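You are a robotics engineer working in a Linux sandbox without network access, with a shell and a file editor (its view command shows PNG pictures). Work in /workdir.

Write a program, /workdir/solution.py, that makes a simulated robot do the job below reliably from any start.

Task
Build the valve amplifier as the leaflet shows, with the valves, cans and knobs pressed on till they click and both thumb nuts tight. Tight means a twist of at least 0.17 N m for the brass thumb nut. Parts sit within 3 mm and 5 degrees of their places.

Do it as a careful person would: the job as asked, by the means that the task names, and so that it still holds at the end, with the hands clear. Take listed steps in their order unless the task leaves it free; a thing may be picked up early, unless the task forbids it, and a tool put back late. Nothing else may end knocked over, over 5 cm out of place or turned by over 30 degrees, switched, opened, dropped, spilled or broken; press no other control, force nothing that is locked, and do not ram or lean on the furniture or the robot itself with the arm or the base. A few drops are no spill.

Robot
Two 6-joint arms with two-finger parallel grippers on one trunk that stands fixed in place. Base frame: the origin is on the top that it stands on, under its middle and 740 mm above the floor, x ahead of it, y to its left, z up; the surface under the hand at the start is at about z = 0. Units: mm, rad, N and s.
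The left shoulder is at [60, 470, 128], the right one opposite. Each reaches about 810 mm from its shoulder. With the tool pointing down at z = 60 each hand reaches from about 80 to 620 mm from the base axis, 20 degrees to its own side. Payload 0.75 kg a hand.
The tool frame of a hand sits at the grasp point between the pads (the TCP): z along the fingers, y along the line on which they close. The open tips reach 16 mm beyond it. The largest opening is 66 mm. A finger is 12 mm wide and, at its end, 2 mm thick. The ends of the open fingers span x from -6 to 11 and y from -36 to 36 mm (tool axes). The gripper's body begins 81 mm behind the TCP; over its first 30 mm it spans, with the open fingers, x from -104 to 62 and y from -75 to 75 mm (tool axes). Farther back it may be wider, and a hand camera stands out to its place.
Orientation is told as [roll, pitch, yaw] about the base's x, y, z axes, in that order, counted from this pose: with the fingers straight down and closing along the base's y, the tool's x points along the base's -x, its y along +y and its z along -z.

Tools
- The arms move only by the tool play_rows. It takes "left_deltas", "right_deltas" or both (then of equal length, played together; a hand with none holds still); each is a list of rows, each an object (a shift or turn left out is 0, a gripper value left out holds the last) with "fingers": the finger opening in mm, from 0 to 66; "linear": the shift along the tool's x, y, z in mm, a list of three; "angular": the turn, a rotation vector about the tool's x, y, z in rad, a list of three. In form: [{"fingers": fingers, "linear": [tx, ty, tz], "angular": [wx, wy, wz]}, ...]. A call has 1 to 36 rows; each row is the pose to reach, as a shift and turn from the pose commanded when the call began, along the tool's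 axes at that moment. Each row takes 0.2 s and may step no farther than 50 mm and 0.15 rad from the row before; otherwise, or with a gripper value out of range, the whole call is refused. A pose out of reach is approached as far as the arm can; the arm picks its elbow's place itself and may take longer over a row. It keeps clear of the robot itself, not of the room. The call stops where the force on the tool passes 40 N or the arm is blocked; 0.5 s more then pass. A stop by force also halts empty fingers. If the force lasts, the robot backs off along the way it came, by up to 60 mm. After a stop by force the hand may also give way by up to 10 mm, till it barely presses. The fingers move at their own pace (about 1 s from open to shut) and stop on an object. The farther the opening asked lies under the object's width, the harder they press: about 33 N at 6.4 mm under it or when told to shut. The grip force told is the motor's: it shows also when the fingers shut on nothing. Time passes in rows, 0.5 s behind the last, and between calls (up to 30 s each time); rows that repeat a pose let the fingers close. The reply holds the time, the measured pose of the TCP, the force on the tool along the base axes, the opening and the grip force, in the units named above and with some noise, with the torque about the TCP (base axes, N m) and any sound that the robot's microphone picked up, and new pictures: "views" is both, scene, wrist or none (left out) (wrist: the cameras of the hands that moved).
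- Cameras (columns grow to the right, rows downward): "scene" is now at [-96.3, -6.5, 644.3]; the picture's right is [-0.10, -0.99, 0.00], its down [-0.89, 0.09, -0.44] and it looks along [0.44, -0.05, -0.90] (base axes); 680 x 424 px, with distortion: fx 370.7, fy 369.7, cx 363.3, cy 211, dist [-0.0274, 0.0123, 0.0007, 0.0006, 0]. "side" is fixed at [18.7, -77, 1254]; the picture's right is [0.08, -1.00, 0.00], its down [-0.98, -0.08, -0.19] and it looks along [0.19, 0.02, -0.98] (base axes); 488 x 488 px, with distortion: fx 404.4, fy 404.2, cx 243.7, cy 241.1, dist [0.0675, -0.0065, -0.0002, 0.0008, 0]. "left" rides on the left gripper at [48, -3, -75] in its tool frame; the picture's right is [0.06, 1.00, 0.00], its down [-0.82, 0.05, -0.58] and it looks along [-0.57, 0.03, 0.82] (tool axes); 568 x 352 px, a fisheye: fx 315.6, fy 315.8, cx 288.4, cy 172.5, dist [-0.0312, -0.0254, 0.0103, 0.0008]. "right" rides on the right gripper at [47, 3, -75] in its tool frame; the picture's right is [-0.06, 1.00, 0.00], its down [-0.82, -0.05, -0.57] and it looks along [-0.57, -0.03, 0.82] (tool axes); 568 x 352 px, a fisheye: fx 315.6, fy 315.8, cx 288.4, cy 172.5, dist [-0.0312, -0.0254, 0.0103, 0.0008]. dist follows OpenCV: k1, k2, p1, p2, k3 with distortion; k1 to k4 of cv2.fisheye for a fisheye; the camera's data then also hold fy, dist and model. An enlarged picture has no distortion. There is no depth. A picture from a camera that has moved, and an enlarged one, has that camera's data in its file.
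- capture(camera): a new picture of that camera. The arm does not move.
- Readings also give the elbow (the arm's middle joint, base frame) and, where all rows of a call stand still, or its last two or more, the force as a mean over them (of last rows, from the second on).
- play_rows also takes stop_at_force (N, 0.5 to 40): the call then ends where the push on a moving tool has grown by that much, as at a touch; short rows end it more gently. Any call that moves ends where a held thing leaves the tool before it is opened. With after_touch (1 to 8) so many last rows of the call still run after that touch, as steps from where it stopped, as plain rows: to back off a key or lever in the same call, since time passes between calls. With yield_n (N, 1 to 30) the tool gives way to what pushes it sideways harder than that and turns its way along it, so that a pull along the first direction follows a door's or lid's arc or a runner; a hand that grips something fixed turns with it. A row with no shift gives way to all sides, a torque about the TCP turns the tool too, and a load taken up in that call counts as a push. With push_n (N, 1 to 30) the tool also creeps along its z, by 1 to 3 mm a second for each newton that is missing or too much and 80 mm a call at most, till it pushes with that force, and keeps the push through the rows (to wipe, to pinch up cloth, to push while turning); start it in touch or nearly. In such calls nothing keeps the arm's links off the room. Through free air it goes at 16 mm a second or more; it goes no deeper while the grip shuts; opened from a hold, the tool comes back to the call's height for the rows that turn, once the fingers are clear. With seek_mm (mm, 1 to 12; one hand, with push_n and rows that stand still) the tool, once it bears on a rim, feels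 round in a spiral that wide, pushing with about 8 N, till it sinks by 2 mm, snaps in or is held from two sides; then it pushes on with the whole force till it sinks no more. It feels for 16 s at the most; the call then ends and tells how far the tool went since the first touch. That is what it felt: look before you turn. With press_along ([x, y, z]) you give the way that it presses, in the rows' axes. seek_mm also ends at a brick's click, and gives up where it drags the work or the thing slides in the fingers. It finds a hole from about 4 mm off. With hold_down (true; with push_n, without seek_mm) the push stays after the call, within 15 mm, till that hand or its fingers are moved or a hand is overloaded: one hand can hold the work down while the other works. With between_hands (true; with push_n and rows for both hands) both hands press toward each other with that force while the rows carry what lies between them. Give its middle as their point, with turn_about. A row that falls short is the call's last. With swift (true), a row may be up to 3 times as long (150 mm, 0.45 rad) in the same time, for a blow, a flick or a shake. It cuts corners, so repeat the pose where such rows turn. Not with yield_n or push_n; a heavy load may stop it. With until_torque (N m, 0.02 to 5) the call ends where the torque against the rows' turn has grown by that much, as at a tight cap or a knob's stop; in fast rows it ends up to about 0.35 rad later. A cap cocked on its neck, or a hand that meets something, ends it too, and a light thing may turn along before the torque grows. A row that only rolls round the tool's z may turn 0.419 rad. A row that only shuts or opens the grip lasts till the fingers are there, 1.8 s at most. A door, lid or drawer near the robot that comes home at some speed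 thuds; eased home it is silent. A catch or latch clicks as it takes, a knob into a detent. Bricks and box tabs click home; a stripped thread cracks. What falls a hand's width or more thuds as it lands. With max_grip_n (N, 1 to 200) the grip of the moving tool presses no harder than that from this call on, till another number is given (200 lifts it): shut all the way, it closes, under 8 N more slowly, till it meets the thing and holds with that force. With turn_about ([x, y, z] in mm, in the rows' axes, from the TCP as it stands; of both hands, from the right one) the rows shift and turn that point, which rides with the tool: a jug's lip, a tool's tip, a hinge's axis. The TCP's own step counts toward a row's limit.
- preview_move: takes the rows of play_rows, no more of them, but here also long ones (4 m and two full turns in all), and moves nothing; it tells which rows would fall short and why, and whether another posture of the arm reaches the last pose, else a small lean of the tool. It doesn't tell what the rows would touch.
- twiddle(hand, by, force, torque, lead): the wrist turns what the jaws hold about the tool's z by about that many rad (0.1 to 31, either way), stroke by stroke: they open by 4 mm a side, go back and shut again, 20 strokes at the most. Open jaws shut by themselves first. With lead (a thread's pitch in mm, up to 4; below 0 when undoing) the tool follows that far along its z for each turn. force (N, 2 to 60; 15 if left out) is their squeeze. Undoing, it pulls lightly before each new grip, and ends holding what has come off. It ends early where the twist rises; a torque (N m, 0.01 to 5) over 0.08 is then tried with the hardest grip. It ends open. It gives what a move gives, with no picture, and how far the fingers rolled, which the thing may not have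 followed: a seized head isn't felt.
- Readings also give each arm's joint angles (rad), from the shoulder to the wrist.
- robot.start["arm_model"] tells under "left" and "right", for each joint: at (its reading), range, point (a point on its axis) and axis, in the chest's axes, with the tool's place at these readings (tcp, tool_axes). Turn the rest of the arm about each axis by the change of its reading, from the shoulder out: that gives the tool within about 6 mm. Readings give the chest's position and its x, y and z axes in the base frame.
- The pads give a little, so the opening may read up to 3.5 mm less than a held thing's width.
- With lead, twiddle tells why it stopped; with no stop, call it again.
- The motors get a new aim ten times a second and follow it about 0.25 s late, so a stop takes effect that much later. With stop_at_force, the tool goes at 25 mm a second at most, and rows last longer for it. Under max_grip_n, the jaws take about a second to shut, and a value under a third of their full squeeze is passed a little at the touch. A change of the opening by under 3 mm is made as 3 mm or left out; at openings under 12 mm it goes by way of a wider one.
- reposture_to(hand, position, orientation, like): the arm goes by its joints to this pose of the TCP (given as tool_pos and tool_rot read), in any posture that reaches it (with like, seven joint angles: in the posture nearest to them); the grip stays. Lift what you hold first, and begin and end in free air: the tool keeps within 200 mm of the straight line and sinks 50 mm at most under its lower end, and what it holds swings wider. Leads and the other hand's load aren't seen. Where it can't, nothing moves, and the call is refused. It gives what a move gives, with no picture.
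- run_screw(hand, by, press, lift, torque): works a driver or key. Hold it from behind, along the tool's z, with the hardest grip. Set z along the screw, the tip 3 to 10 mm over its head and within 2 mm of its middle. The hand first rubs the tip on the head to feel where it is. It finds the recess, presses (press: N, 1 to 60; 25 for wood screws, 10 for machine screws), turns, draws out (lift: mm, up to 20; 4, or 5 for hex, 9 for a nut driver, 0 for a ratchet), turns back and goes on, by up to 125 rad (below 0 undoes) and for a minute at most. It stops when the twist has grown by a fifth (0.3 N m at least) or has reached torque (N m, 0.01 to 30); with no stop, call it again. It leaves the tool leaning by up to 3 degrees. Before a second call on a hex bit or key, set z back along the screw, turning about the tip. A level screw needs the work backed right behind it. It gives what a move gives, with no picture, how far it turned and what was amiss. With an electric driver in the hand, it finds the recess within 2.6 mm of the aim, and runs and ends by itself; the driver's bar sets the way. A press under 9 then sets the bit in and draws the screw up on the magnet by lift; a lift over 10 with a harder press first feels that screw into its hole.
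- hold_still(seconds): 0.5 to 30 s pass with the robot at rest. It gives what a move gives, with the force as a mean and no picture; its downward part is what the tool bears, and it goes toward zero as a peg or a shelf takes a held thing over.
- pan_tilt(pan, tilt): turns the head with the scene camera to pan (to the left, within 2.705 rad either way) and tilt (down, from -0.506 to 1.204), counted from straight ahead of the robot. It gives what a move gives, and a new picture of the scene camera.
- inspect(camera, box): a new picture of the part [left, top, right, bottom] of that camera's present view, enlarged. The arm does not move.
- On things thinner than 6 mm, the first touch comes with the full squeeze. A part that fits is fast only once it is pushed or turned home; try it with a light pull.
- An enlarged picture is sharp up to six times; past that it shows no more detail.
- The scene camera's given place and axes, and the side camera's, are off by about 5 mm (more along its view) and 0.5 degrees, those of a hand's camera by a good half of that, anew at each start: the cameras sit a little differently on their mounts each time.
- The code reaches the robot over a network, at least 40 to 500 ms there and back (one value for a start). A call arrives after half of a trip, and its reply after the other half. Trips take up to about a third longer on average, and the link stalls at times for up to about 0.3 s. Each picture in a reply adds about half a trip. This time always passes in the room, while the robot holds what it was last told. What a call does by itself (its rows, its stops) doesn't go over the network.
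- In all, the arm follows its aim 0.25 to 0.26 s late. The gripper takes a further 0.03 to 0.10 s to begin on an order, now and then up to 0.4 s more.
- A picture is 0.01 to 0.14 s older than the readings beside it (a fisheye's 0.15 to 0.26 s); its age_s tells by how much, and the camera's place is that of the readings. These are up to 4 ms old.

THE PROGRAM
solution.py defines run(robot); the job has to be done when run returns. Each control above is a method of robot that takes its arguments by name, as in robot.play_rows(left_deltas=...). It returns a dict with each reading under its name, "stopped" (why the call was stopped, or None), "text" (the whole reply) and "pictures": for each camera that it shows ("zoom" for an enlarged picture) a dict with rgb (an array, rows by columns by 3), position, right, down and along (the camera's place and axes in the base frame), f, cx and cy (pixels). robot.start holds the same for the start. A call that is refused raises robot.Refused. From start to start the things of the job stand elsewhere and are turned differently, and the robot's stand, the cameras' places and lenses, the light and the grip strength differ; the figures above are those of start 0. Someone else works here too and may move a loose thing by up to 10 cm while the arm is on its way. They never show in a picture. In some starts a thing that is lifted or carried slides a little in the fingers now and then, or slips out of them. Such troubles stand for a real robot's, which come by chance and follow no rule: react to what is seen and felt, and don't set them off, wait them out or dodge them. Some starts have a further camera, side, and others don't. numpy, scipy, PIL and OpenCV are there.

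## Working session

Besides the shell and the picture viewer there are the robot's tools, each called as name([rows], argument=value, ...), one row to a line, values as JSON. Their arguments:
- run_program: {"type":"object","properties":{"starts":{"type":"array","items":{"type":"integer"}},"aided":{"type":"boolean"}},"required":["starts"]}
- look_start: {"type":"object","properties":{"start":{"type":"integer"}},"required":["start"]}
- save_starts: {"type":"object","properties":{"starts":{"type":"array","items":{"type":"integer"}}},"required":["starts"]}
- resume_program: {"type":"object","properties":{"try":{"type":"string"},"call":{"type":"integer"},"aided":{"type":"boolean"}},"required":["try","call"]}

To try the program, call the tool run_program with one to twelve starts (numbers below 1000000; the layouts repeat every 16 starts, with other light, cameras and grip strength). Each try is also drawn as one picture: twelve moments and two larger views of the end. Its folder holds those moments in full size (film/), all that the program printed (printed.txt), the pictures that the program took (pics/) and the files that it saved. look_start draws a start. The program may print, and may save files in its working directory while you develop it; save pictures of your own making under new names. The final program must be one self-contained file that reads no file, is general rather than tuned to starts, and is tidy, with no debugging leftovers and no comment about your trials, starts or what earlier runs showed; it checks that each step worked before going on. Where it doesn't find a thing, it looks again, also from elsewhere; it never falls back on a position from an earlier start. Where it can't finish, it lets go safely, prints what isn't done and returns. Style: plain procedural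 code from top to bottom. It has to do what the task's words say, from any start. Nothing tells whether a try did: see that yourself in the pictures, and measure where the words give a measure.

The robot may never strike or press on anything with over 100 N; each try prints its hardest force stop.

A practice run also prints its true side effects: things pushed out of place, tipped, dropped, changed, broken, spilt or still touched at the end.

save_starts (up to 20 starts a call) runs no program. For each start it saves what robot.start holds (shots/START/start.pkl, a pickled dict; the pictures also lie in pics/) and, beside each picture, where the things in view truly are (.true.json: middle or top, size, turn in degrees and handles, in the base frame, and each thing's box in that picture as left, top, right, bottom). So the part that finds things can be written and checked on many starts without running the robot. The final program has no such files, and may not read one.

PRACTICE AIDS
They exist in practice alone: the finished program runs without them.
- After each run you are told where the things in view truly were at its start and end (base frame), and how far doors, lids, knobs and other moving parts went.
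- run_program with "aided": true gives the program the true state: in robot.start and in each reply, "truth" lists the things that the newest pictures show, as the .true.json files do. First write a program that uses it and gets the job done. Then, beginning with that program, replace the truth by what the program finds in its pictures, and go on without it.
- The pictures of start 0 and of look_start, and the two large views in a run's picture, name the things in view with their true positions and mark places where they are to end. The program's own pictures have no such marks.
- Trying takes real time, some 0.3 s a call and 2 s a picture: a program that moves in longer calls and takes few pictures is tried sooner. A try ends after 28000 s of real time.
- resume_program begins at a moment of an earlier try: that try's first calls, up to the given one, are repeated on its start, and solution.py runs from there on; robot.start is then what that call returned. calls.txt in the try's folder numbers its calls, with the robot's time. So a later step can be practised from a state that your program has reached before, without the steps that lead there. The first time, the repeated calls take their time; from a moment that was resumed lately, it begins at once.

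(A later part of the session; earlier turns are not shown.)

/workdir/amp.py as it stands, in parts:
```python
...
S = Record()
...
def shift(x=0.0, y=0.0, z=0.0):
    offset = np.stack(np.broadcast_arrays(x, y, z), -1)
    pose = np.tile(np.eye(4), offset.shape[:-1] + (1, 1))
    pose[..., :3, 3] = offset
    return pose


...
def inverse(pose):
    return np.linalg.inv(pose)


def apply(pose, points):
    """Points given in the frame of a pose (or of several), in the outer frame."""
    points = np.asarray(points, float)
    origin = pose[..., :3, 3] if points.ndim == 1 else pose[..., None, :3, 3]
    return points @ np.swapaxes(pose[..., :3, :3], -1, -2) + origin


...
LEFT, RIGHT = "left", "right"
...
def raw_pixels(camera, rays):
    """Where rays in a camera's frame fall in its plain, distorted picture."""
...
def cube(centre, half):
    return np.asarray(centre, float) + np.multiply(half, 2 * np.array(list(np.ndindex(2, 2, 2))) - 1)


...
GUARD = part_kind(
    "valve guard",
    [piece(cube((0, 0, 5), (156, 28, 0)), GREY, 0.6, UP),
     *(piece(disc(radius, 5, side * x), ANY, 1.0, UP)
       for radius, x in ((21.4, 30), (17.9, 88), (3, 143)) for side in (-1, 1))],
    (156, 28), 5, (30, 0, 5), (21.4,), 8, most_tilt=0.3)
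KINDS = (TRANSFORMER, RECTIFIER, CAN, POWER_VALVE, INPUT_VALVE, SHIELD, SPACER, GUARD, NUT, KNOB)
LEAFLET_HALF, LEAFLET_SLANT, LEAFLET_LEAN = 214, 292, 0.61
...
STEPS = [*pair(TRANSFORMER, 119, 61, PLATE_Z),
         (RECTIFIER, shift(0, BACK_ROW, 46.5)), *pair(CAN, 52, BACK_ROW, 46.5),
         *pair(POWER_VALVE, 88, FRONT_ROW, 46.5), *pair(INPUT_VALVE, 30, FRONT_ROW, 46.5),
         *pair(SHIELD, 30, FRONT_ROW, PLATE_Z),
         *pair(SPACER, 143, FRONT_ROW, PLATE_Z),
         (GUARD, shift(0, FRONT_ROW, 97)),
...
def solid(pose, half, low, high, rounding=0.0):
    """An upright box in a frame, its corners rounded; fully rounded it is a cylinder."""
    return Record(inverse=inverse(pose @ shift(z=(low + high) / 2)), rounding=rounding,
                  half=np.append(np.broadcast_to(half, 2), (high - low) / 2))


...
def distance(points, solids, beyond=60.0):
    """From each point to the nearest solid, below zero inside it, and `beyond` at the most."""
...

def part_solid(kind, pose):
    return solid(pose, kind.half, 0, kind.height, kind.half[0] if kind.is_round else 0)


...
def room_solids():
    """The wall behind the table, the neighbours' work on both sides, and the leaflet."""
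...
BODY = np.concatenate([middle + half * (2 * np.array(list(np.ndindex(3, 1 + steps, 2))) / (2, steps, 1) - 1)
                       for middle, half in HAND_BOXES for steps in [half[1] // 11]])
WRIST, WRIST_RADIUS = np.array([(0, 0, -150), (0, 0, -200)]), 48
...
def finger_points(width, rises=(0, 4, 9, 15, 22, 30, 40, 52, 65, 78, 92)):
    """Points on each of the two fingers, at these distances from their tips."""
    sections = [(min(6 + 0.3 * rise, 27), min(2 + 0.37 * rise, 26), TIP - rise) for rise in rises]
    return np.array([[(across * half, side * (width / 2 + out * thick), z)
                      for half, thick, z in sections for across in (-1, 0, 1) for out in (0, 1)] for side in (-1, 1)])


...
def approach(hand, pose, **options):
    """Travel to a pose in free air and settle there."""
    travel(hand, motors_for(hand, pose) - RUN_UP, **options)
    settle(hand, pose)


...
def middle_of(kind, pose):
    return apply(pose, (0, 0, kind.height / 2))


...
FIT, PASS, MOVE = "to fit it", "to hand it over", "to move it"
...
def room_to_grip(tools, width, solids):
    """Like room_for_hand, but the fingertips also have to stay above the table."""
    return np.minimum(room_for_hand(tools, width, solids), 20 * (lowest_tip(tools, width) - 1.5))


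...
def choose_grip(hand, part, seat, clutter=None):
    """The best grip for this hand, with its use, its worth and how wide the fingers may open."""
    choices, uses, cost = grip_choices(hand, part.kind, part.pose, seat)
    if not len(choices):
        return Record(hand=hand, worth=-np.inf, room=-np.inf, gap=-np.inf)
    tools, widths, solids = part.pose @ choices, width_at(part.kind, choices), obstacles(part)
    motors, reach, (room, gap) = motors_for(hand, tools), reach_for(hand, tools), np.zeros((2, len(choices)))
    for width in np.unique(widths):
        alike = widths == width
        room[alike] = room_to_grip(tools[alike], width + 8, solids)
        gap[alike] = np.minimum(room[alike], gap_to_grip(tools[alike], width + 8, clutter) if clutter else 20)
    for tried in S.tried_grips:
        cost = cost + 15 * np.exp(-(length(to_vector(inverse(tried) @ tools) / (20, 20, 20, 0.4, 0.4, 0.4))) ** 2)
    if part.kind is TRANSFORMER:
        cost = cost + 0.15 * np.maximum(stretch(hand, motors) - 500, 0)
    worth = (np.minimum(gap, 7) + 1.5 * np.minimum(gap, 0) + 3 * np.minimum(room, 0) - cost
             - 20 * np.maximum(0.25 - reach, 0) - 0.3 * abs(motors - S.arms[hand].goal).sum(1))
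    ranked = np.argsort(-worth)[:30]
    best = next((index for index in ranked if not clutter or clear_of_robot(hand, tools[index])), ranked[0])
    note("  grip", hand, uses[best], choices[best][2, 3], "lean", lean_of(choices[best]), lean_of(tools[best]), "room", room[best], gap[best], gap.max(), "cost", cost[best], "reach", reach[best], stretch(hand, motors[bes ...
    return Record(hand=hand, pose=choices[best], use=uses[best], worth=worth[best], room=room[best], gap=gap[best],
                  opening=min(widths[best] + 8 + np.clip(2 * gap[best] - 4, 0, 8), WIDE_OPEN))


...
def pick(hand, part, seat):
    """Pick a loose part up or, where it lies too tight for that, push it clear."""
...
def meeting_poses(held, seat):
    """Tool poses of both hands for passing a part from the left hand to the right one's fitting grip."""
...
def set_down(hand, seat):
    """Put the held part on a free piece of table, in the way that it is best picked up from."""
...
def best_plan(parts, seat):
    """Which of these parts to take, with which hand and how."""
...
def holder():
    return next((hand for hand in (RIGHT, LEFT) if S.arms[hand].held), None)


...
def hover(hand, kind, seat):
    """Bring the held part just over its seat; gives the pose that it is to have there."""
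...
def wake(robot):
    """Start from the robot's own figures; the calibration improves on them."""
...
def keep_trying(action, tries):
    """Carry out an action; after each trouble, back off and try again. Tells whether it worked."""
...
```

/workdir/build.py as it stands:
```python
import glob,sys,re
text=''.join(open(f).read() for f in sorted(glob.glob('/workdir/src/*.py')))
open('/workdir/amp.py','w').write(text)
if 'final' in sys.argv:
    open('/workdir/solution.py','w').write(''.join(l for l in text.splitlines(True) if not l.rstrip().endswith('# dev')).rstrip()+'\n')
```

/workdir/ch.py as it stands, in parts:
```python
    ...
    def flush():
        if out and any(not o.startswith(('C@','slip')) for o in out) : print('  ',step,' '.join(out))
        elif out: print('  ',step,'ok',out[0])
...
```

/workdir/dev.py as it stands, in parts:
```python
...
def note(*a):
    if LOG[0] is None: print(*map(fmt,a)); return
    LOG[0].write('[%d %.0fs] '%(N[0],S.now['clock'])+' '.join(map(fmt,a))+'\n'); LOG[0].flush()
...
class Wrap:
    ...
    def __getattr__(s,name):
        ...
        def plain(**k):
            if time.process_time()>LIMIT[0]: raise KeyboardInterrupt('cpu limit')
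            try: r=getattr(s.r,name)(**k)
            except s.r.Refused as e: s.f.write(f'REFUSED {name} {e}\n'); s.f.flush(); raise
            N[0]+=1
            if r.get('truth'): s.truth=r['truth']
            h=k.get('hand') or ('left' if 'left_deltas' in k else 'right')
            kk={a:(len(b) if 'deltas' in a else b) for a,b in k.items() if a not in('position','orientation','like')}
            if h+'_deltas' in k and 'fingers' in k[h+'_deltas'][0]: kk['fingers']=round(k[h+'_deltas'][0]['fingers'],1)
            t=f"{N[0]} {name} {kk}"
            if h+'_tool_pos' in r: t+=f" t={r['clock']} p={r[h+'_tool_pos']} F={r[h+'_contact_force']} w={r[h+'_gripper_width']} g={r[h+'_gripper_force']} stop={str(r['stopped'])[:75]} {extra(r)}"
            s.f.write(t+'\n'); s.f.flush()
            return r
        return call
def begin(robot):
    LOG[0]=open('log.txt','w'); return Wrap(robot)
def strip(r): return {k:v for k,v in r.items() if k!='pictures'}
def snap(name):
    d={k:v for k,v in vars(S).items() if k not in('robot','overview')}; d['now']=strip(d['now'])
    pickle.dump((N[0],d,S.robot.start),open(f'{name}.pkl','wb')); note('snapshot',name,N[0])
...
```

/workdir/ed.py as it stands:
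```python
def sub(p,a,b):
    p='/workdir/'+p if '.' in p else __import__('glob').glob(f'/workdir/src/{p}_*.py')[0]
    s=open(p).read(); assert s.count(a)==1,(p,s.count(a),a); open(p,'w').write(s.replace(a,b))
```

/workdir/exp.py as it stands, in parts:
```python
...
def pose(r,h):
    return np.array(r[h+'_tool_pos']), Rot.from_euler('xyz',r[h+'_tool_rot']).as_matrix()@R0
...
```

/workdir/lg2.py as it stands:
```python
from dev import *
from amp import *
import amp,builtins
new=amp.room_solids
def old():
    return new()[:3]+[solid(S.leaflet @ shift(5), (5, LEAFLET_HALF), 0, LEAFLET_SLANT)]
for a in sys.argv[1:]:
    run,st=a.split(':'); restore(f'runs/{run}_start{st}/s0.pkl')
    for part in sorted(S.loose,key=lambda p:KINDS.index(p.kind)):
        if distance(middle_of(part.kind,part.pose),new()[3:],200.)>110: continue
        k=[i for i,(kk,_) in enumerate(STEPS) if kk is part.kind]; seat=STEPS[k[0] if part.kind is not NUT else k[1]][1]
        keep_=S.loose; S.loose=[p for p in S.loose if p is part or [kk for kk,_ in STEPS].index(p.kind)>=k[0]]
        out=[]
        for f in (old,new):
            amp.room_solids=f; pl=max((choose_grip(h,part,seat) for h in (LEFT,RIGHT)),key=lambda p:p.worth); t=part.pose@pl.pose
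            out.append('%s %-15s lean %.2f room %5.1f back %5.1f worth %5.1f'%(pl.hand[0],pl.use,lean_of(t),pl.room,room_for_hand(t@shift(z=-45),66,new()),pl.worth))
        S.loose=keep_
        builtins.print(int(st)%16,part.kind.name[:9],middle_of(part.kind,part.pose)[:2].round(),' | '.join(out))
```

```bash
cd /workdir && python3 - <<'E'
from ed import sub
sub('48','''def solid(pose, half, low, high, rounding=0.0):
    """An upright box in a frame, its corners rounded; fully rounded it is a cylinder."""
    return Record(inverse=inverse(pose @ shift(z=(low + high) / 2)), rounding=rounding,
''','''def solid(pose, half, low, high, rounding=0.0, margin=False):
    """An upright box in a frame, its corners rounded; fully rounded it is a cylinder.

    A margin is free air that only the fingers may enter, to grip."""
    return Record(inverse=inverse(pose @ shift(z=(low + high) / 2)), rounding=rounding, margin=margin,
''')
sub('48','''    if S.leaflet is not None:  # it tips at a touch: nothing goes under its sheet, and its upper part gets a wide berth
        solids += [solid(S.leaflet @ shift(70), (70 + berth, LEAFLET_HALF + berth), low, LEAFLET_SLANT + berth)
                   for berth, low in ((0, 0), (14, 80))]
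''','''    if S.leaflet is not None:  # it tips at a touch, so nothing goes under its sheet, and it gets a wide berth
        solids += [solid(S.leaflet @ shift(70), (70, LEAFLET_HALF), 0, LEAFLET_SLANT),
                   solid(S.leaflet @ shift(70), (70 + 15, LEAFLET_HALF + 15), 50, LEAFLET_SLANT + 15, margin=True)]
''')
sub('48','''    body, wrist = apply(tools, BODY), apply(tools, WRIST)
    return np.minimum.reduce([distance(apply(tools, finger_points(width).reshape(-1, 3)), solids).min(-1),
''','''    fingers, body, wrist = (apply(tools, points) for points in (finger_points(width).reshape(-1, 3), BODY, WRIST))
    return np.minimum.reduce([distance(fingers, [thing for thing in solids if not thing.margin]).min(-1),
''')
E
python3 build.py; python3 lg2.py 042:117 042:118 038:87 042:121 038:83 042:109 | awk '$0 ~ /output|thumb|shi|input/'; cat mkres.py
```

```text
5 output tr [ 631. -392.] r to fit it       lean 0.39 room   2.3 back  14.4 worth  -6.5 | r to fit it       lean 0.26 room   5.1 back  10.7 worth -17.6
5 thumb nut [ 488. -309.] r to fit it       lean 0.00 room   8.6 back  19.4 worth   6.2 | r to fit it       lean 0.00 room  11.3 back  36.3 worth   5.9
6 output tr [ 467. -353.] r to fit it       lean 0.13 room  31.4 back  38.6 worth   2.2 | r to fit it       lean 0.13 room  16.4 back  38.6 worth   2.2
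6 thumb nut [ 557. -425.] r to fit it       lean 0.00 room  14.6 back  -0.6 worth   5.8 | r to fit it       lean 0.00 room   1.3 back   1.3 worth  -0.0
6 thumb nut [ 616. -421.] r to fit it       lean 0.00 room   3.2 back -32.5 worth   1.6 | r to move it      lean 0.39 room   6.9 back  24.0 worth -24.3
7 output tr [ 608. -371.] r to fit it       lean 0.26 room   4.7 back   6.9 worth  -1.4 | r to fit it       lean 0.39 room   4.2 back  21.4 worth  -4.5
7 input val [632. 188.] l to hand it over lean 0.28 room  10.7 back  14.3 worth   2.1 | l to hand it over lean 0.65 room   5.6 back  31.6 worth  -3.8
9 output tr [ 643. -370.] r to fit it       lean 0.39 room   6.4 back  -8.1 worth  -7.4 | r to fit it       lean 0.39 room  -8.7 back   9.9 worth -62.2
9 input val [520. 173.] l to hand it over lean 0.00 room  28.7 back  22.5 worth   4.7 | l to hand it over lean 0.00 room  13.7 back  22.5 worth   4.7
9 valve shi [ 479. -390.] r to fit it       lean 0.00 room  51.9 back  54.0 worth   6.3 | r to fit it       lean 0.00 room  32.5 back  54.0 worth   6.3
9 thumb nut [ 481. -303.] r to fit it       lean 0.00 room  10.7 back  21.5 worth   3.5 | r to fit it       lean 0.00 room   8.6 back  34.4 worth   3.4
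3 input val [506. 164.] l to hand it over lean 0.01 room  50.8 back  52.2 worth   4.5 | l to hand it over lean 0.01 room  30.5 back  52.2 worth   4.5
3 valve shi [ 609. -390.] r to fit it       lean 0.00 room   7.1 back  -7.9 worth   6.1 | r to fit it       lean 0.13 room   7.3 back  17.6 worth   3.1
13 output tr [ 533. -357.] r to fit it       lean 0.00 room   7.3 back  -7.8 worth   5.8 | r to fit it       lean 0.13 room   4.2 back   9.9 worth   0.3
13 input val [483. 180.] l to hand it over lean 0.06 room  23.6 back  10.9 worth   4.4 | l to hand it over lean 0.06 room   6.9 back  10.9 worth   4.3
"""mkres.py run snap [last] : writes solution.py resuming there; mkres.py fresh"""
import sys,pickle,os,shutil,time
sys.path.insert(0,'/workdir'); import amp
head='''import sys,os; sys.path.insert(0,'/workdir'); print('numpy' in sys.modules) if 'numpy' in sys.modules else 0; os.environ['OPENBLAS_NUM_THREADS']='1'
import amp
from dev import *; from amp import *
import dev,cProfile
def run(robot):
    prof=cProfile.Profile(); prof.enable() if %s else 0
    try:
'''+''.join('        '+l+'\n' for l in os.environ.get('PRE','').split(';;') if l)
tail='''    except BaseException: note('CRASH',traceback.format_exc()[-1200:])
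    note('END',len(S.fitted),'real',time.time()-T0,'cpu',time.process_time())
    prof.disable(); prof.dump_stats('prof')
'''
if sys.argv[1]=='fresh': body='        amp.run(begin(robot))\n'
elif sys.argv[1]=='chaos': body='''        amp.wake(begin(robot)); dev.LIMIT[0]=1500
        going=keep_trying(get_ready,3)
        while going and len(S.fitted)<dev.LAST[0]:
            note("=====", len(S.fitted), STEPS[len(S.fitted)][0].name); snap(f"s{len(S.fitted)}")
            if not keep_trying(amp.next_step,6):
                note('TROUBLE FAILED STEP',len(S.fitted)); keep_trying(clear_hands,4); S.fitted.append(STEPS[len(S.fitted)])
                going=S.fitted[-1][0] not in (SPACER,GUARD)
        keep_trying(clear_hands,4)
'''
else:
    run,sn=sys.argv[1:3]
    body=f'''        restore('/workdir/runs/{run}/{sn}.pkl',robot)
        going=True
        if '{sn}'[0]=='t':
            S.attempts+=1; back_off(); going=keep_trying(lambda: (setattr(S,"retrying",True),amp.next_step()),10)
        while going and len(S.fitted)<{sys.argv[3] if len(sys.argv)>3 else 18}:
            note("=====", len(S.fitted), STEPS[len(S.fitted)][0].name); snap(f"s{{len(S.fitted)}}")
            going=keep_trying(amp.next_step,10)
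        keep_trying(clear_hands,4)
'''
    print('call',pickle.load(open(f'/workdir/runs/{run}/{sn}.pkl','rb'))[0])
text=head.replace('%s',str('PROF' in os.environ),1)+body+tail; compile(text,'solution.py','exec'); open('/workdir/solution.py','w').write(text)
```

```bash
cd /workdir && python3 - <<'E'
from ed import sub
sub('48','''def part_solid(kind, pose):''','''def without_margins(solids):
    return [thing for thing in solids if not thing.margin]


def part_solid(kind, pose):''')
sub('48','distance(fingers, [thing for thing in solids if not thing.margin])','distance(fingers, without_margins(solids))')
sub('60','''        return Record(hand=hand, worth=-np.inf, room=-np.inf, gap=-np.inf)''','''        return Record(hand=hand, worth=-np.inf, room=-np.inf, gap=-np.inf)''')
sub('60','''    return Record(hand=hand, pose=choices[best], use=uses[best], worth=worth[best], room=room[best], gap=gap[best],
''','''    return Record(hand=hand, pose=choices[best], use=uses[best], worth=worth[best], gap=gap[best],
                  room=room_to_grip(tools[best], widths[best] + 8, without_margins(solids)),
''')
s=open('dev.py').read()
s=s.replace("""            s.f.write(t+'\\n'); s.f.flush()
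            return r""","""            s.f.write(t+'\\n'); s.f.flush()
            if WATCH and name=='play_rows' and getattr(S,'leaflet',None) is not None and (r[h+'_tool_pos'][0]>450 or WATCH[-1]): watch(s.r)
            if WATCH and name=='play_rows': WATCH[-1]=r[h+'_tool_pos'][0]>450
            return r""")
s=s.replace("def begin(robot):","""WATCH=[]; REF=[]
def watch(r):
    im=cv2.cvtColor(r.capture(camera='scene')['pictures']['scene']['rgb'],cv2.COLOR_RGB2GRAY); sift=cv2.SIFT_create()
    px=amp.raw_pixels('scene',amp.apply(amp.inverse(S.scene_pose)@S.leaflet,amp.cube((0,0,170),(0,200,110)))); m=np.zeros_like(im); cv2.fillConvexPoly(m,cv2.convexHull(np.int32(px)),255)
    k,d=sift.detectAndCompute(im,m)
    if not REF: REF[:]=k,d,0; return
    ms=[x for x,y in cv2.BFMatcher().knnMatch(REF[1],d,k=2) if x.distance<.6*y.distance]
    dd=np.array([np.subtract(k[x.trainIdx].pt,REF[0][x.queryIdx].pt) for x in ms]); v=np.median(np.hypot(*dd.T)) if len(dd)>5 else 99
    if abs(v-REF[2])>.35: note('LEAFLET moved px',float(v),len(dd),np.median(dd,0) if len(dd) else ''); REF[2]=v
def begin(robot):""")
open('dev.py','w').write(s)
E
python3 build.py; grep -n "plan.room\|\.room\b" src/*.py | cut -c1-140; sed -n 120,135p src/44_shapes.py | cut -c1-160
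cat > lt.py <<'E'
"""writes a test solution: only take the parts beside the leaflet and carry them to the middle"""
body='''import sys,os; sys.path.insert(0,'/workdir'); os.environ['OPENBLAS_NUM_THREADS']='1'
import amp
from dev import *; from amp import *
import dev
def run(robot):
    try:
        amp.wake(begin(robot)); keep_trying(get_ready,3); snap('s0'); dev.WATCH.append(True); dev.watch(robot)
        near=[p for p in S.loose if p.kind is not GUARD and distance(middle_of(p.kind,p.pose),room_solids()[3:4],200.)<80]
        for part in sorted(near,key=lambda p:(KINDS.index(p.kind),p.pose[0,3])):
            seat=[s for k,s in STEPS if k is part.kind][-1]; note('=====',part.kind.name,middle_of(part.kind,part.pose))
            def one():
                for i in range(3):
                    if holder(): break
                    plan,_=best_plan([part],seat); pick(plan.hand,part,seat)
                h=holder(); held=S.arms[h].held
                if held.use==FIT: amp.hover(h,part.kind,seat)
                elif held.use==PASS: approach(LEFT,meeting_poses(held,seat)[0])
                set_down(h,seat)
            keep_trying(one,3)
        keep_trying(clear_hands,4); dev.watch(robot)
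    except BaseException: note('CRASH',traceback.format_exc()[-1200:])
    note('END')
'''
compile(body,'s','exec'); open('solution.py','w').write(body)
E
python3 lt.py; wc solution.py
```

```text
src/60_pick.py:286:    if plan.room < -10:
# The leaflet's steps in their order: each part's kind and its seat on the chassis.
STEPS = [*pair(TRANSFORMER, 119, 61, PLATE_Z),
         (RECTIFIER, shift(0, BACK_ROW, 46.5)), *pair(CAN, 52, BACK_ROW, 46.5),
         *pair(POWER_VALVE, 88, FRONT_ROW, 46.5), *pair(INPUT_VALVE, 30, FRONT_ROW, 46.5),
         *pair(SHIELD, 30, FRONT_ROW, PLATE_Z),
         *pair(SPACER, 143, FRONT_ROW, PLATE_Z),
         (GUARD, shift(0, FRONT_ROW, 97)),
         *pair(NUT, 143, FRONT_ROW, 102),
         *pair(KNOB, 50, -72, 47.5)]


  22   78 1173 solution.py
```

run_program(starts=[121,118,117,87,83,109,73,54])

```text
start 121: the program ran to its end; ended at 471 s after 328 calls; force stops 0; side effects: none; picture: runs/043_start121/film.png
truly, at the start (base frame, mm): amplifier chassis middle [295.0, -129.0, 57.0], turned 89.0 degrees; valve guard middle [473.0, -103.0, 19.0], turned -88.0 degrees; output transformer middle [654.0, -369.0, 25.0], turned 121.0 degrees; valve shield middle [490.0, -390.0, 33.0], turned -100.0 degrees; guard spacer middle [338.0, -422.0, 26.0], turned 149.0 degrees; output transformer middle [271.0, -398.0, 25.0], turned 41.0 degrees; valve shield middle [190.0, -457.0, 33.0], turned 109.0 degrees; guard spacer middle [418.0, -444.0, 26.0], turned -91.0 degrees; rectifier valve middle [484.0, 115.0, 16.0], turned -92.0 degrees; capacitor can middle [504.0, 307.0, 15.0], turned 15.0 degrees; capacitor can middle [509.0, 235.0, 15.0], turned 78.0 degrees; input valve middle [527.0, 172.0, 15.0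], turned -174.0 degrees; input valve middle [246.0, 142.0, 15.0], turned -148.0 degrees; power valve middle [138.0, 13.0, 15.0], turned -112.0 degrees; power valve middle [170.0, 259.0, 15.0], turned -159.0 degrees; brass thumb nut middle [145.0, -334.0, 7.0], turned 113.0 degrees
truly, at the end (base frame, mm): amplifier chassis middle [295.0, -129.0, 57.0], turned 89.0 degrees; valve guard middle [473.0, -103.0, 19.0], turned -88.0 degrees; output transformer middle [658.0, -342.0, 25.0], turned 136.0 degrees; valve shield middle [490.0, -390.0, 33.0], turned -100.0 degrees; guard spacer middle [338.0, -422.0, 26.0], turned 149.0 degrees; output transformer middle [271.0, -398.0, 25.0], turned 41.0 degrees; valve shield middle [190.0, -457.0, 33.0], turned 109.0 degrees; guard spacer middle [418.0, -444.0, 26.0], turned -91.0 degrees; rectifier valve middle [476.0, 78.0, 16.0], turned -161.0 degrees; capacitor can middle [504.0, 307.0, 15.0], turned 15.0 degrees; capacitor can middle [509.0, 235.0, 15.0], turned 78.0 degrees; input valve middle [581.0, 224.0, 15.0], turned 82.0 degrees; input valve middle [246.0, 142.0, 15.0], turned -148.0 degrees; power valve middle [138.0, 13.0, 15.0], turned -112.0 degrees; power valve middle [170.0, 259.0, 15.0], turned -159.0 degrees; brass thumb nut middle [145.0, -334.0, 7.0], turned 113.0 degrees

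start 118: the program ran to its end; ended at 457 s after 289 calls; force stops 0; side effects: none; picture: runs/043_start118/film.png
truly, at the start (base frame, mm): amplifier chassis middle [315.0, -100.0, 57.0], turned -90.0 degrees; valve guard middle [475.0, -70.0, 19.0], turned -89.0 degrees; output transformer middle [469.0, -341.0, 25.0], turned 42.0 degrees; valve shield middle [326.0, -352.0, 33.0], turned 139.0 degrees; guard spacer middle [455.0, -423.0, 26.0], turned 20.0 degrees; output transformer middle [492.0, -492.0, 25.0], turned -44.0 degrees; valve shield middle [299.0, -424.0, 33.0], turned 164.0 degrees; guard spacer middle [397.0, -431.0, 26.0], turned -90.0 degrees; rectifier valve middle [376.0, 327.0, 16.0], turned 11.0 degrees; capacitor can middle [372.0, 128.0, 43.0], turned 178.0 degrees; capacitor can middle [213.0, 263.0, 15.0], turned 98.0 degrees; input valve middle [508.0, 296.0, 15.0], turned -164.0 degrees; input valve middle [113.0, 93.0, 15.0], turned -117.0 degrees; power valve middle [194.0, 146.0, 15.0], turned 102.0 degrees; power valve middle [565.0, 150.0, 15.0], turned -44.0 degrees; brass thumb nut middle [618.0, -407.0, 7.0], turned 3.0 degrees
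truly, at the end (base frame, mm): amplifier chassis middle [315.0, -100.0, 57.0], turned -90.0 degrees; valve guard middle [475.0, -70.0, 19.0], turned -89.0 degrees; output transformer middle [151.0, -175.0, 25.0], turned 45.0 degrees; valve shield middle [326.0, -352.0, 33.0], turned 139.0 degrees; guard spacer middle [455.0, -423.0, 26.0], turned 20.0 degrees; output transformer middle [492.0, -492.0, 25.0], turned -44.0 degrees; valve shield middle [299.0, -424.0, 33.0], turned 164.0 degrees; guard spacer middle [397.0, -431.0, 26.0], turned -90.0 degrees; rectifier valve middle [376.0, 327.0, 16.0], turned 11.0 degrees; capacitor can middle [372.0, 128.0, 43.0], turned 178.0 degrees; capacitor can middle [213.0, 263.0, 15.0], turned 98.0 degrees; input valve middle [508.0, 296.0, 15.0], turned -164.0 degrees; input valve middle [113.0, 93.0, 15.0], turned -117.0 degrees; power valve middle [194.0, 146.0, 15.0], turned 102.0 degrees; power valve middle [151.0, -1.0, 15.0], turned -97.0 degrees; brass thumb nut middle [477.0, -323.0, 7.0], turned -178.0 degrees

start 117: the program ran to its end; ended at 408 s after 234 calls; force stops 0; side effects: none; picture: runs/043_start117/film.png
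truly, at the start (base frame, mm): amplifier chassis middle [210.0, -101.0, 57.0], turned -91.0 degrees; valve guard middle [457.0, -76.0, 19.0], turned -95.0 degrees; output transformer middle [626.0, -389.0, 25.0], turned -75.0 degrees; valve shield middle [325.0, -391.0, 33.0], turned 114.0 degrees; guard spacer middle [268.0, -506.0, 26.0], turned 168.0 degrees; output transformer middle [516.0, -438.0, 25.0], turned 0.0 degrees; valve shield middle [394.0, -426.0, 33.0], turned -89.0 degrees; guard spacer middle [140.0, -325.0, 26.0], turned 101.0 degrees; rectifier valve middle [483.0, 144.0, 50.0], turned 104.0 degrees; capacitor can middle [426.0, 325.0, 15.0], turned 180.0 degrees; capacitor can middle [117.0, 171.0, 15.0], turned -88.0 degrees; input valve middle [248.0, 327.0, 15.0], turned 72.0 degrees; input valve middle [365.0, 344.0, 15.0], turned 131.0 degrees; power valve middle [554.0, 221.0, 15.0], turned 46.0 degrees; power valve middle [217.0, 129.0, 15.0], turned -47.0 degrees; brass thumb nut middle [346.0, -181.0, 7.0], turned 111.0 degrees
truly, at the end (base frame, mm): amplifier chassis middle [210.0, -101.0, 57.0], turned -91.0 degrees; valve guard middle [457.0, -76.0, 19.0], turned -95.0 degrees; output transformer middle [386.0, -87.0, 25.0], turned 90.0 degrees; valve shield middle [325.0, -391.0, 33.0], turned 114.0 degrees; guard spacer middle [268.0, -506.0, 26.0], turned 168.0 degrees; output transformer middle [516.0, -438.0, 25.0], turned 0.0 degrees; valve shield middle [394.0, -426.0, 33.0], turned -89.0 degrees; guard spacer middle [140.0, -325.0, 26.0], turned 101.0 degrees; rectifier valve middle [208.0, 252.0, 16.0], turned 46.0 degrees; capacitor can middle [426.0, 325.0, 15.0], turned 180.0 degrees; capacitor can middle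 [117.0, 171.0, 15.0], turned -88.0 degrees; input valve middle [248.0, 327.0, 15.0], turned 72.0 degrees; input valve middle [365.0, 344.0, 15.0], turned 131.0 degrees; power valve middle [554.0, 221.0, 15.0], turned 46.0 degrees; power valve middle [217.0, 129.0, 15.0], turned -47.0 degrees; brass thumb nut middle [346.0, -181.0, 7.0], turned 111.0 degrees

start 87: the program ran to its end; ended at 346 s after 230 calls; force stops 0; side effects: none; picture: runs/043_start87/film.png
truly, at the start (base frame, mm): amplifier chassis middle [315.0, -100.0, 57.0], turned -90.0 degrees; valve guard middle [464.0, -96.0, 19.0], turned -91.0 degrees; output transformer middle [433.0, -419.0, 25.0], turned 59.0 degrees; valve shield middle [578.0, -461.0, 33.0], turned 70.0 degrees; guard spacer middle [508.0, -324.0, 26.0], turned -113.0 degrees; output transformer middle [598.0, -372.0, 25.0], turned -175.0 degrees; valve shield middle [319.0, -434.0, 33.0], turned -153.0 degrees; guard spacer middle [146.0, -140.0, 26.0], turned 131.0 degrees; rectifier valve middle [407.0, 312.0, 16.0], turned -26.0 degrees; capacitor can middle [231.0, 194.0, 20.0], turned 175.0 degrees; capacitor can middle [508.0, 206.0, 15.0], turned -48.0 degrees; input valve middle [623.0, 185.0, 15.0], turned 99.0 degrees; input valve middle [299.0, 345.0, 15.0], turned 79.0 degrees; power valve middle [219.0, 112.0, 19.0], turned -178.0 degrees; power valve middle [126.0, 5.0, 15.0], turned 108.0 degrees; brass thumb nut middle [360.0, -348.0, 7.0], turned -10.0 degrees
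truly, at the end (base frame, mm): amplifier chassis middle [315.0, -100.0, 57.0], turned -90.0 degrees; valve guard middle [464.0, -96.0, 19.0], turned -91.0 degrees; output transformer middle [433.0, -419.0, 25.0], turned 59.0 degrees; valve shield middle [578.0, -461.0, 33.0], turned 70.0 degrees; guard spacer middle [162.0, -84.0, 26.0], turned -67.0 degrees; output transformer middle [152.0, -219.0, 25.0], turned -45.0 degrees; valve shield middle [319.0, -434.0, 33.0], turned -153.0 degrees; guard spacer middle [146.0, -140.0, 26.0], turned 131.0 degrees; rectifier valve middle [407.0, 312.0, 16.0], turned -26.0 degrees; capacitor can middle [231.0, 194.0, 20.0], turned 175.0 degrees; capacitor can middle [508.0, 206.0, 15.0], turned -48.0 degrees; input valve middle [140.0, 211.0, 14.0], turned 37.0 degrees; input valve middle [299.0, 345.0, 15.0], turned 79.0 degrees; power valve middle [219.0, 112.0, 19.0], turned -178.0 degrees; power valve middle [126.0, 5.0, 15.0], turned 108.0 degrees; brass thumb nut middle [360.0, -348.0, 7.0], turned -10.0 degrees

start 83: the program ran to its end; ended at 321 s after 223 calls; force stops 0; side effects: none; picture: runs/043_start83/film.png
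truly, at the start (base frame, mm): amplifier chassis middle [315.0, -100.0, 57.0], turned -90.0 degrees; valve guard middle [478.0, -100.0, 19.0], turned -90.0 degrees; output transformer middle [439.0, -367.0, 25.0], turned 9.0 degrees; valve shield middle [594.0, -382.0, 33.0], turned -97.0 degrees; guard spacer middle [251.0, -417.0, 26.0], turned -55.0 degrees; output transformer middle [109.0, -330.0, 25.0], turned 85.0 degrees; valve shield middle [335.0, -346.0, 33.0], turned 105.0 degrees; guard spacer middle [321.0, -458.0, 26.0], turned 160.0 degrees; rectifier valve middle [491.0, 108.0, 16.0], turned 50.0 degrees; capacitor can middle [162.0, 102.0, 15.0], turned -87.0 degrees; capacitor can middle [541.0, 198.0, 36.0], turned -33.0 degrees; input valve middle [96.0, -55.0, 15.0], turned -46.0 degrees; input valve middle [491.0, 170.0, 14.0], turned -45.0 degrees; power valve middle [482.0, 328.0, 15.0], turned 28.0 degrees; power valve middle [371.0, 324.0, 15.0], turned 143.0 degrees; brass thumb nut middle [507.0, -436.0, 7.0], turned -143.0 degrees
truly, at the end (base frame, mm): amplifier chassis middle [315.0, -100.0, 57.0], turned -90.0 degrees; valve guard middle [478.0, -100.0, 19.0], turned -90.0 degrees; output transformer middle [439.0, -367.0, 25.0], turned 9.0 degrees; valve shield middle [141.0, -134.0, 33.0], turned -22.0 degrees; guard spacer middle [251.0, -417.0, 26.0], turned -55.0 degrees; output transformer middle [109.0, -330.0, 25.0], turned 85.0 degrees; valve shield middle [335.0, -346.0, 33.0], turned 105.0 degrees; guard spacer middle [321.0, -458.0, 26.0], turned 160.0 degrees; rectifier valve middle [163.0, 222.0, 16.0], turned -92.0 degrees; capacitor can middle [162.0, 102.0, 15.0], turned -87.0 degrees; capacitor can middle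 [541.0, 198.0, 36.0], turned -33.0 degrees; input valve middle [96.0, -55.0, 15.0], turned -46.0 degrees; input valve middle [491.0, 170.0, 14.0], turned -45.0 degrees; power valve middle [482.0, 328.0, 15.0], turned 28.0 degrees; power valve middle [371.0, 324.0, 15.0], turned 143.0 degrees; brass thumb nut middle [507.0, -436.0, 7.0], turned -143.0 degrees

start 109: the program ran to its end; ended at 393 s after 248 calls; force stops 0; side effects: none; picture: runs/043_start109/film.png
truly, at the start (base frame, mm): amplifier chassis middle [247.0, -119.0, 57.0], turned -88.0 degrees; valve guard middle [398.0, -104.0, 19.0], turned -89.0 degrees; output transformer middle [539.0, -362.0, 25.0], turned -171.0 degrees; valve shield middle [322.0, -391.0, 33.0], turned 177.0 degrees; guard spacer middle [199.0, -442.0, 26.0], turned 86.0 degrees; output transformer middle [397.0, -411.0, 25.0], turned -89.0 degrees; valve shield middle [357.0, -491.0, 33.0], turned -130.0 degrees; guard spacer middle [381.0, -306.0, 26.0], turned 174.0 degrees; rectifier valve middle [69.0, 102.0, 16.0], turned 89.0 degrees; capacitor can middle [229.0, 335.0, 15.0], turned 108.0 degrees; capacitor can middle [440.0, 100.0, 15.0], turned 101.0 degrees; input valve middle [489.0, 172.0, 15.0], turned 177.0 degrees; input valve middle [510.0, 253.0, 15.0], turned -141.0 degrees; power valve middle [329.0, 320.0, 15.0], turned 176.0 degrees; power valve middle [120.0, 264.0, 15.0], turned 123.0 degrees; brass thumb nut middle [207.0, -387.0, 7.0], turned -7.0 degrees
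truly, at the end (base frame, mm): amplifier chassis middle [247.0, -119.0, 57.0], turned -88.0 degrees; valve guard middle [398.0, -104.0, 19.0], turned -89.0 degrees; output transformer middle [316.0, -334.0, 25.0], turned -180.0 degrees; valve shield middle [322.0, -391.0, 33.0], turned 177.0 degrees; guard spacer middle [199.0, -442.0, 26.0], turned 86.0 degrees; output transformer middle [397.0, -411.0, 25.0], turned -89.0 degrees; valve shield middle [357.0, -491.0, 33.0], turned -130.0 degrees; guard spacer middle [381.0, -306.0, 26.0], turned 174.0 degrees; rectifier valve middle [69.0, 102.0, 16.0], turned 89.0 degrees; capacitor can middle [229.0, 335.0, 15.0], turned 108.0 degrees; capacitor can middle [164.0, 144.0, 15.0], turned -45.0 degrees; input valve middle [194.0, 93.0, 14.0], turned 41.0 degrees; input valve middle [510.0, 253.0, 15.0], turned -141.0 degrees; power valve middle [329.0, 320.0, 15.0], turned 176.0 degrees; power valve middle [120.0, 264.0, 15.0], turned 123.0 degrees; brass thumb nut middle [207.0, -387.0, 7.0], turned -7.0 degrees

start 73: the program ran to its end; ended at 325 s after 236 calls; force stops 0; side effects: none; picture: runs/043_start73/film.png
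truly, at the start (base frame, mm): amplifier chassis middle [295.0, -129.0, 57.0], turned 89.0 degrees; valve guard middle [473.0, -103.0, 19.0], turned -88.0 degrees; output transformer middle [654.0, -369.0, 25.0], turned 121.0 degrees; valve shield middle [490.0, -390.0, 33.0], turned -100.0 degrees; guard spacer middle [338.0, -422.0, 26.0], turned 149.0 degrees; output transformer middle [271.0, -398.0, 25.0], turned 41.0 degrees; valve shield middle [190.0, -457.0, 33.0], turned 109.0 degrees; guard spacer middle [418.0, -444.0, 26.0], turned -91.0 degrees; rectifier valve middle [484.0, 115.0, 16.0], turned -92.0 degrees; capacitor can middle [504.0, 307.0, 15.0], turned 15.0 degrees; capacitor can middle [509.0, 235.0, 15.0], turned 78.0 degrees; input valve middle [527.0, 172.0, 15.0], turned -174.0 degrees; input valve middle [246.0, 142.0, 15.0], turned -148.0 degrees; power valve middle [138.0, 13.0, 15.0], turned -112.0 degrees; power valve middle [170.0, 259.0, 15.0], turned -159.0 degrees; brass thumb nut middle [145.0, -334.0, 7.0], turned 113.0 degrees
truly, at the end (base frame, mm): amplifier chassis middle [295.0, -129.0, 57.0], turned 89.0 degrees; valve guard middle [473.0, -103.0, 19.0], turned -88.0 degrees; output transformer middle [139.0, -96.0, 25.0], turned -90.0 degrees; valve shield middle [490.0, -390.0, 33.0], turned -100.0 degrees; guard spacer middle [338.0, -422.0, 26.0], turned 149.0 degrees; output transformer middle [271.0, -398.0, 25.0], turned 41.0 degrees; valve shield middle [190.0, -457.0, 33.0], turned 109.0 degrees; guard spacer middle [418.0, -444.0, 26.0], turned -91.0 degrees; rectifier valve middle [484.0, 115.0, 16.0], turned -92.0 degrees; capacitor can middle [504.0, 307.0, 15.0], turned 15.0 degrees; capacitor can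 middle [509.0, 235.0, 15.0], turned 78.0 degrees; input valve middle [147.0, 145.0, 14.0], turned 37.0 degrees; input valve middle [246.0, 142.0, 15.0], turned -148.0 degrees; power valve middle [138.0, 13.0, 15.0], turned -112.0 degrees; power valve middle [170.0, 259.0, 15.0], turned -159.0 degrees; brass thumb nut middle [145.0, -334.0, 7.0], turned 113.0 degrees

start 54: the program ran to its end; ended at 406 s after 269 calls; force stops 0; side effects: none; picture: runs/043_start54/film.png
truly, at the start (base frame, mm): amplifier chassis middle [315.0, -100.0, 57.0], turned -90.0 degrees; valve guard middle [475.0, -70.0, 19.0], turned -89.0 degrees; output transformer middle [469.0, -341.0, 25.0], turned 42.0 degrees; valve shield middle [326.0, -352.0, 33.0], turned 139.0 degrees; guard spacer middle [455.0, -423.0, 26.0], turned 20.0 degrees; output transformer middle [492.0, -493.0, 25.0], turned -44.0 degrees; valve shield middle [298.0, -424.0, 33.0], turned 164.0 degrees; guard spacer middle [397.0, -431.0, 26.0], turned -90.0 degrees; rectifier valve middle [376.0, 327.0, 16.0], turned 11.0 degrees; capacitor can middle [372.0, 128.0, 43.0], turned 178.0 degrees; capacitor can middle [213.0, 263.0, 15.0], turned 98.0 degrees; input valve middle [508.0, 296.0, 15.0], turned -164.0 degrees; input valve middle [113.0, 93.0, 15.0], turned -117.0 degrees; power valve middle [194.0, 146.0, 15.0], turned 102.0 degrees; power valve middle [565.0, 150.0, 15.0], turned -44.0 degrees; brass thumb nut middle [617.0, -407.0, 7.0], turned 3.0 degrees
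truly, at the end (base frame, mm): amplifier chassis middle [315.0, -100.0, 57.0], turned -90.0 degrees; valve guard middle [475.0, -70.0, 19.0], turned -89.0 degrees; output transformer middle [146.0, -38.0, 25.0], turned 45.0 degrees; valve shield middle [326.0, -352.0, 33.0], turned 139.0 degrees; guard spacer middle [455.0, -423.0, 26.0], turned 20.0 degrees; output transformer middle [492.0, -493.0, 25.0], turned -44.0 degrees; valve shield middle [298.0, -424.0, 33.0], turned 164.0 degrees; guard spacer middle [397.0, -431.0, 26.0], turned -90.0 degrees; rectifier valve middle [376.0, 327.0, 16.0], turned 11.0 degrees; capacitor can middle [372.0, 128.0, 43.0], turned 178.0 degrees; capacitor can middle [213.0, 263.0, 15.0], turned 98.0 degrees; input valve middle [508.0, 296.0, 15.0], turned -164.0 degrees; input valve middle [113.0, 93.0, 15.0], turned -117.0 degrees; power valve middle [194.0, 146.0, 15.0], turned 102.0 degrees; power valve middle [138.0, 238.0, 15.0], turned -57.0 degrees; brass thumb nut middle [423.0, -336.0, 7.0], turned 93.0 degrees
```

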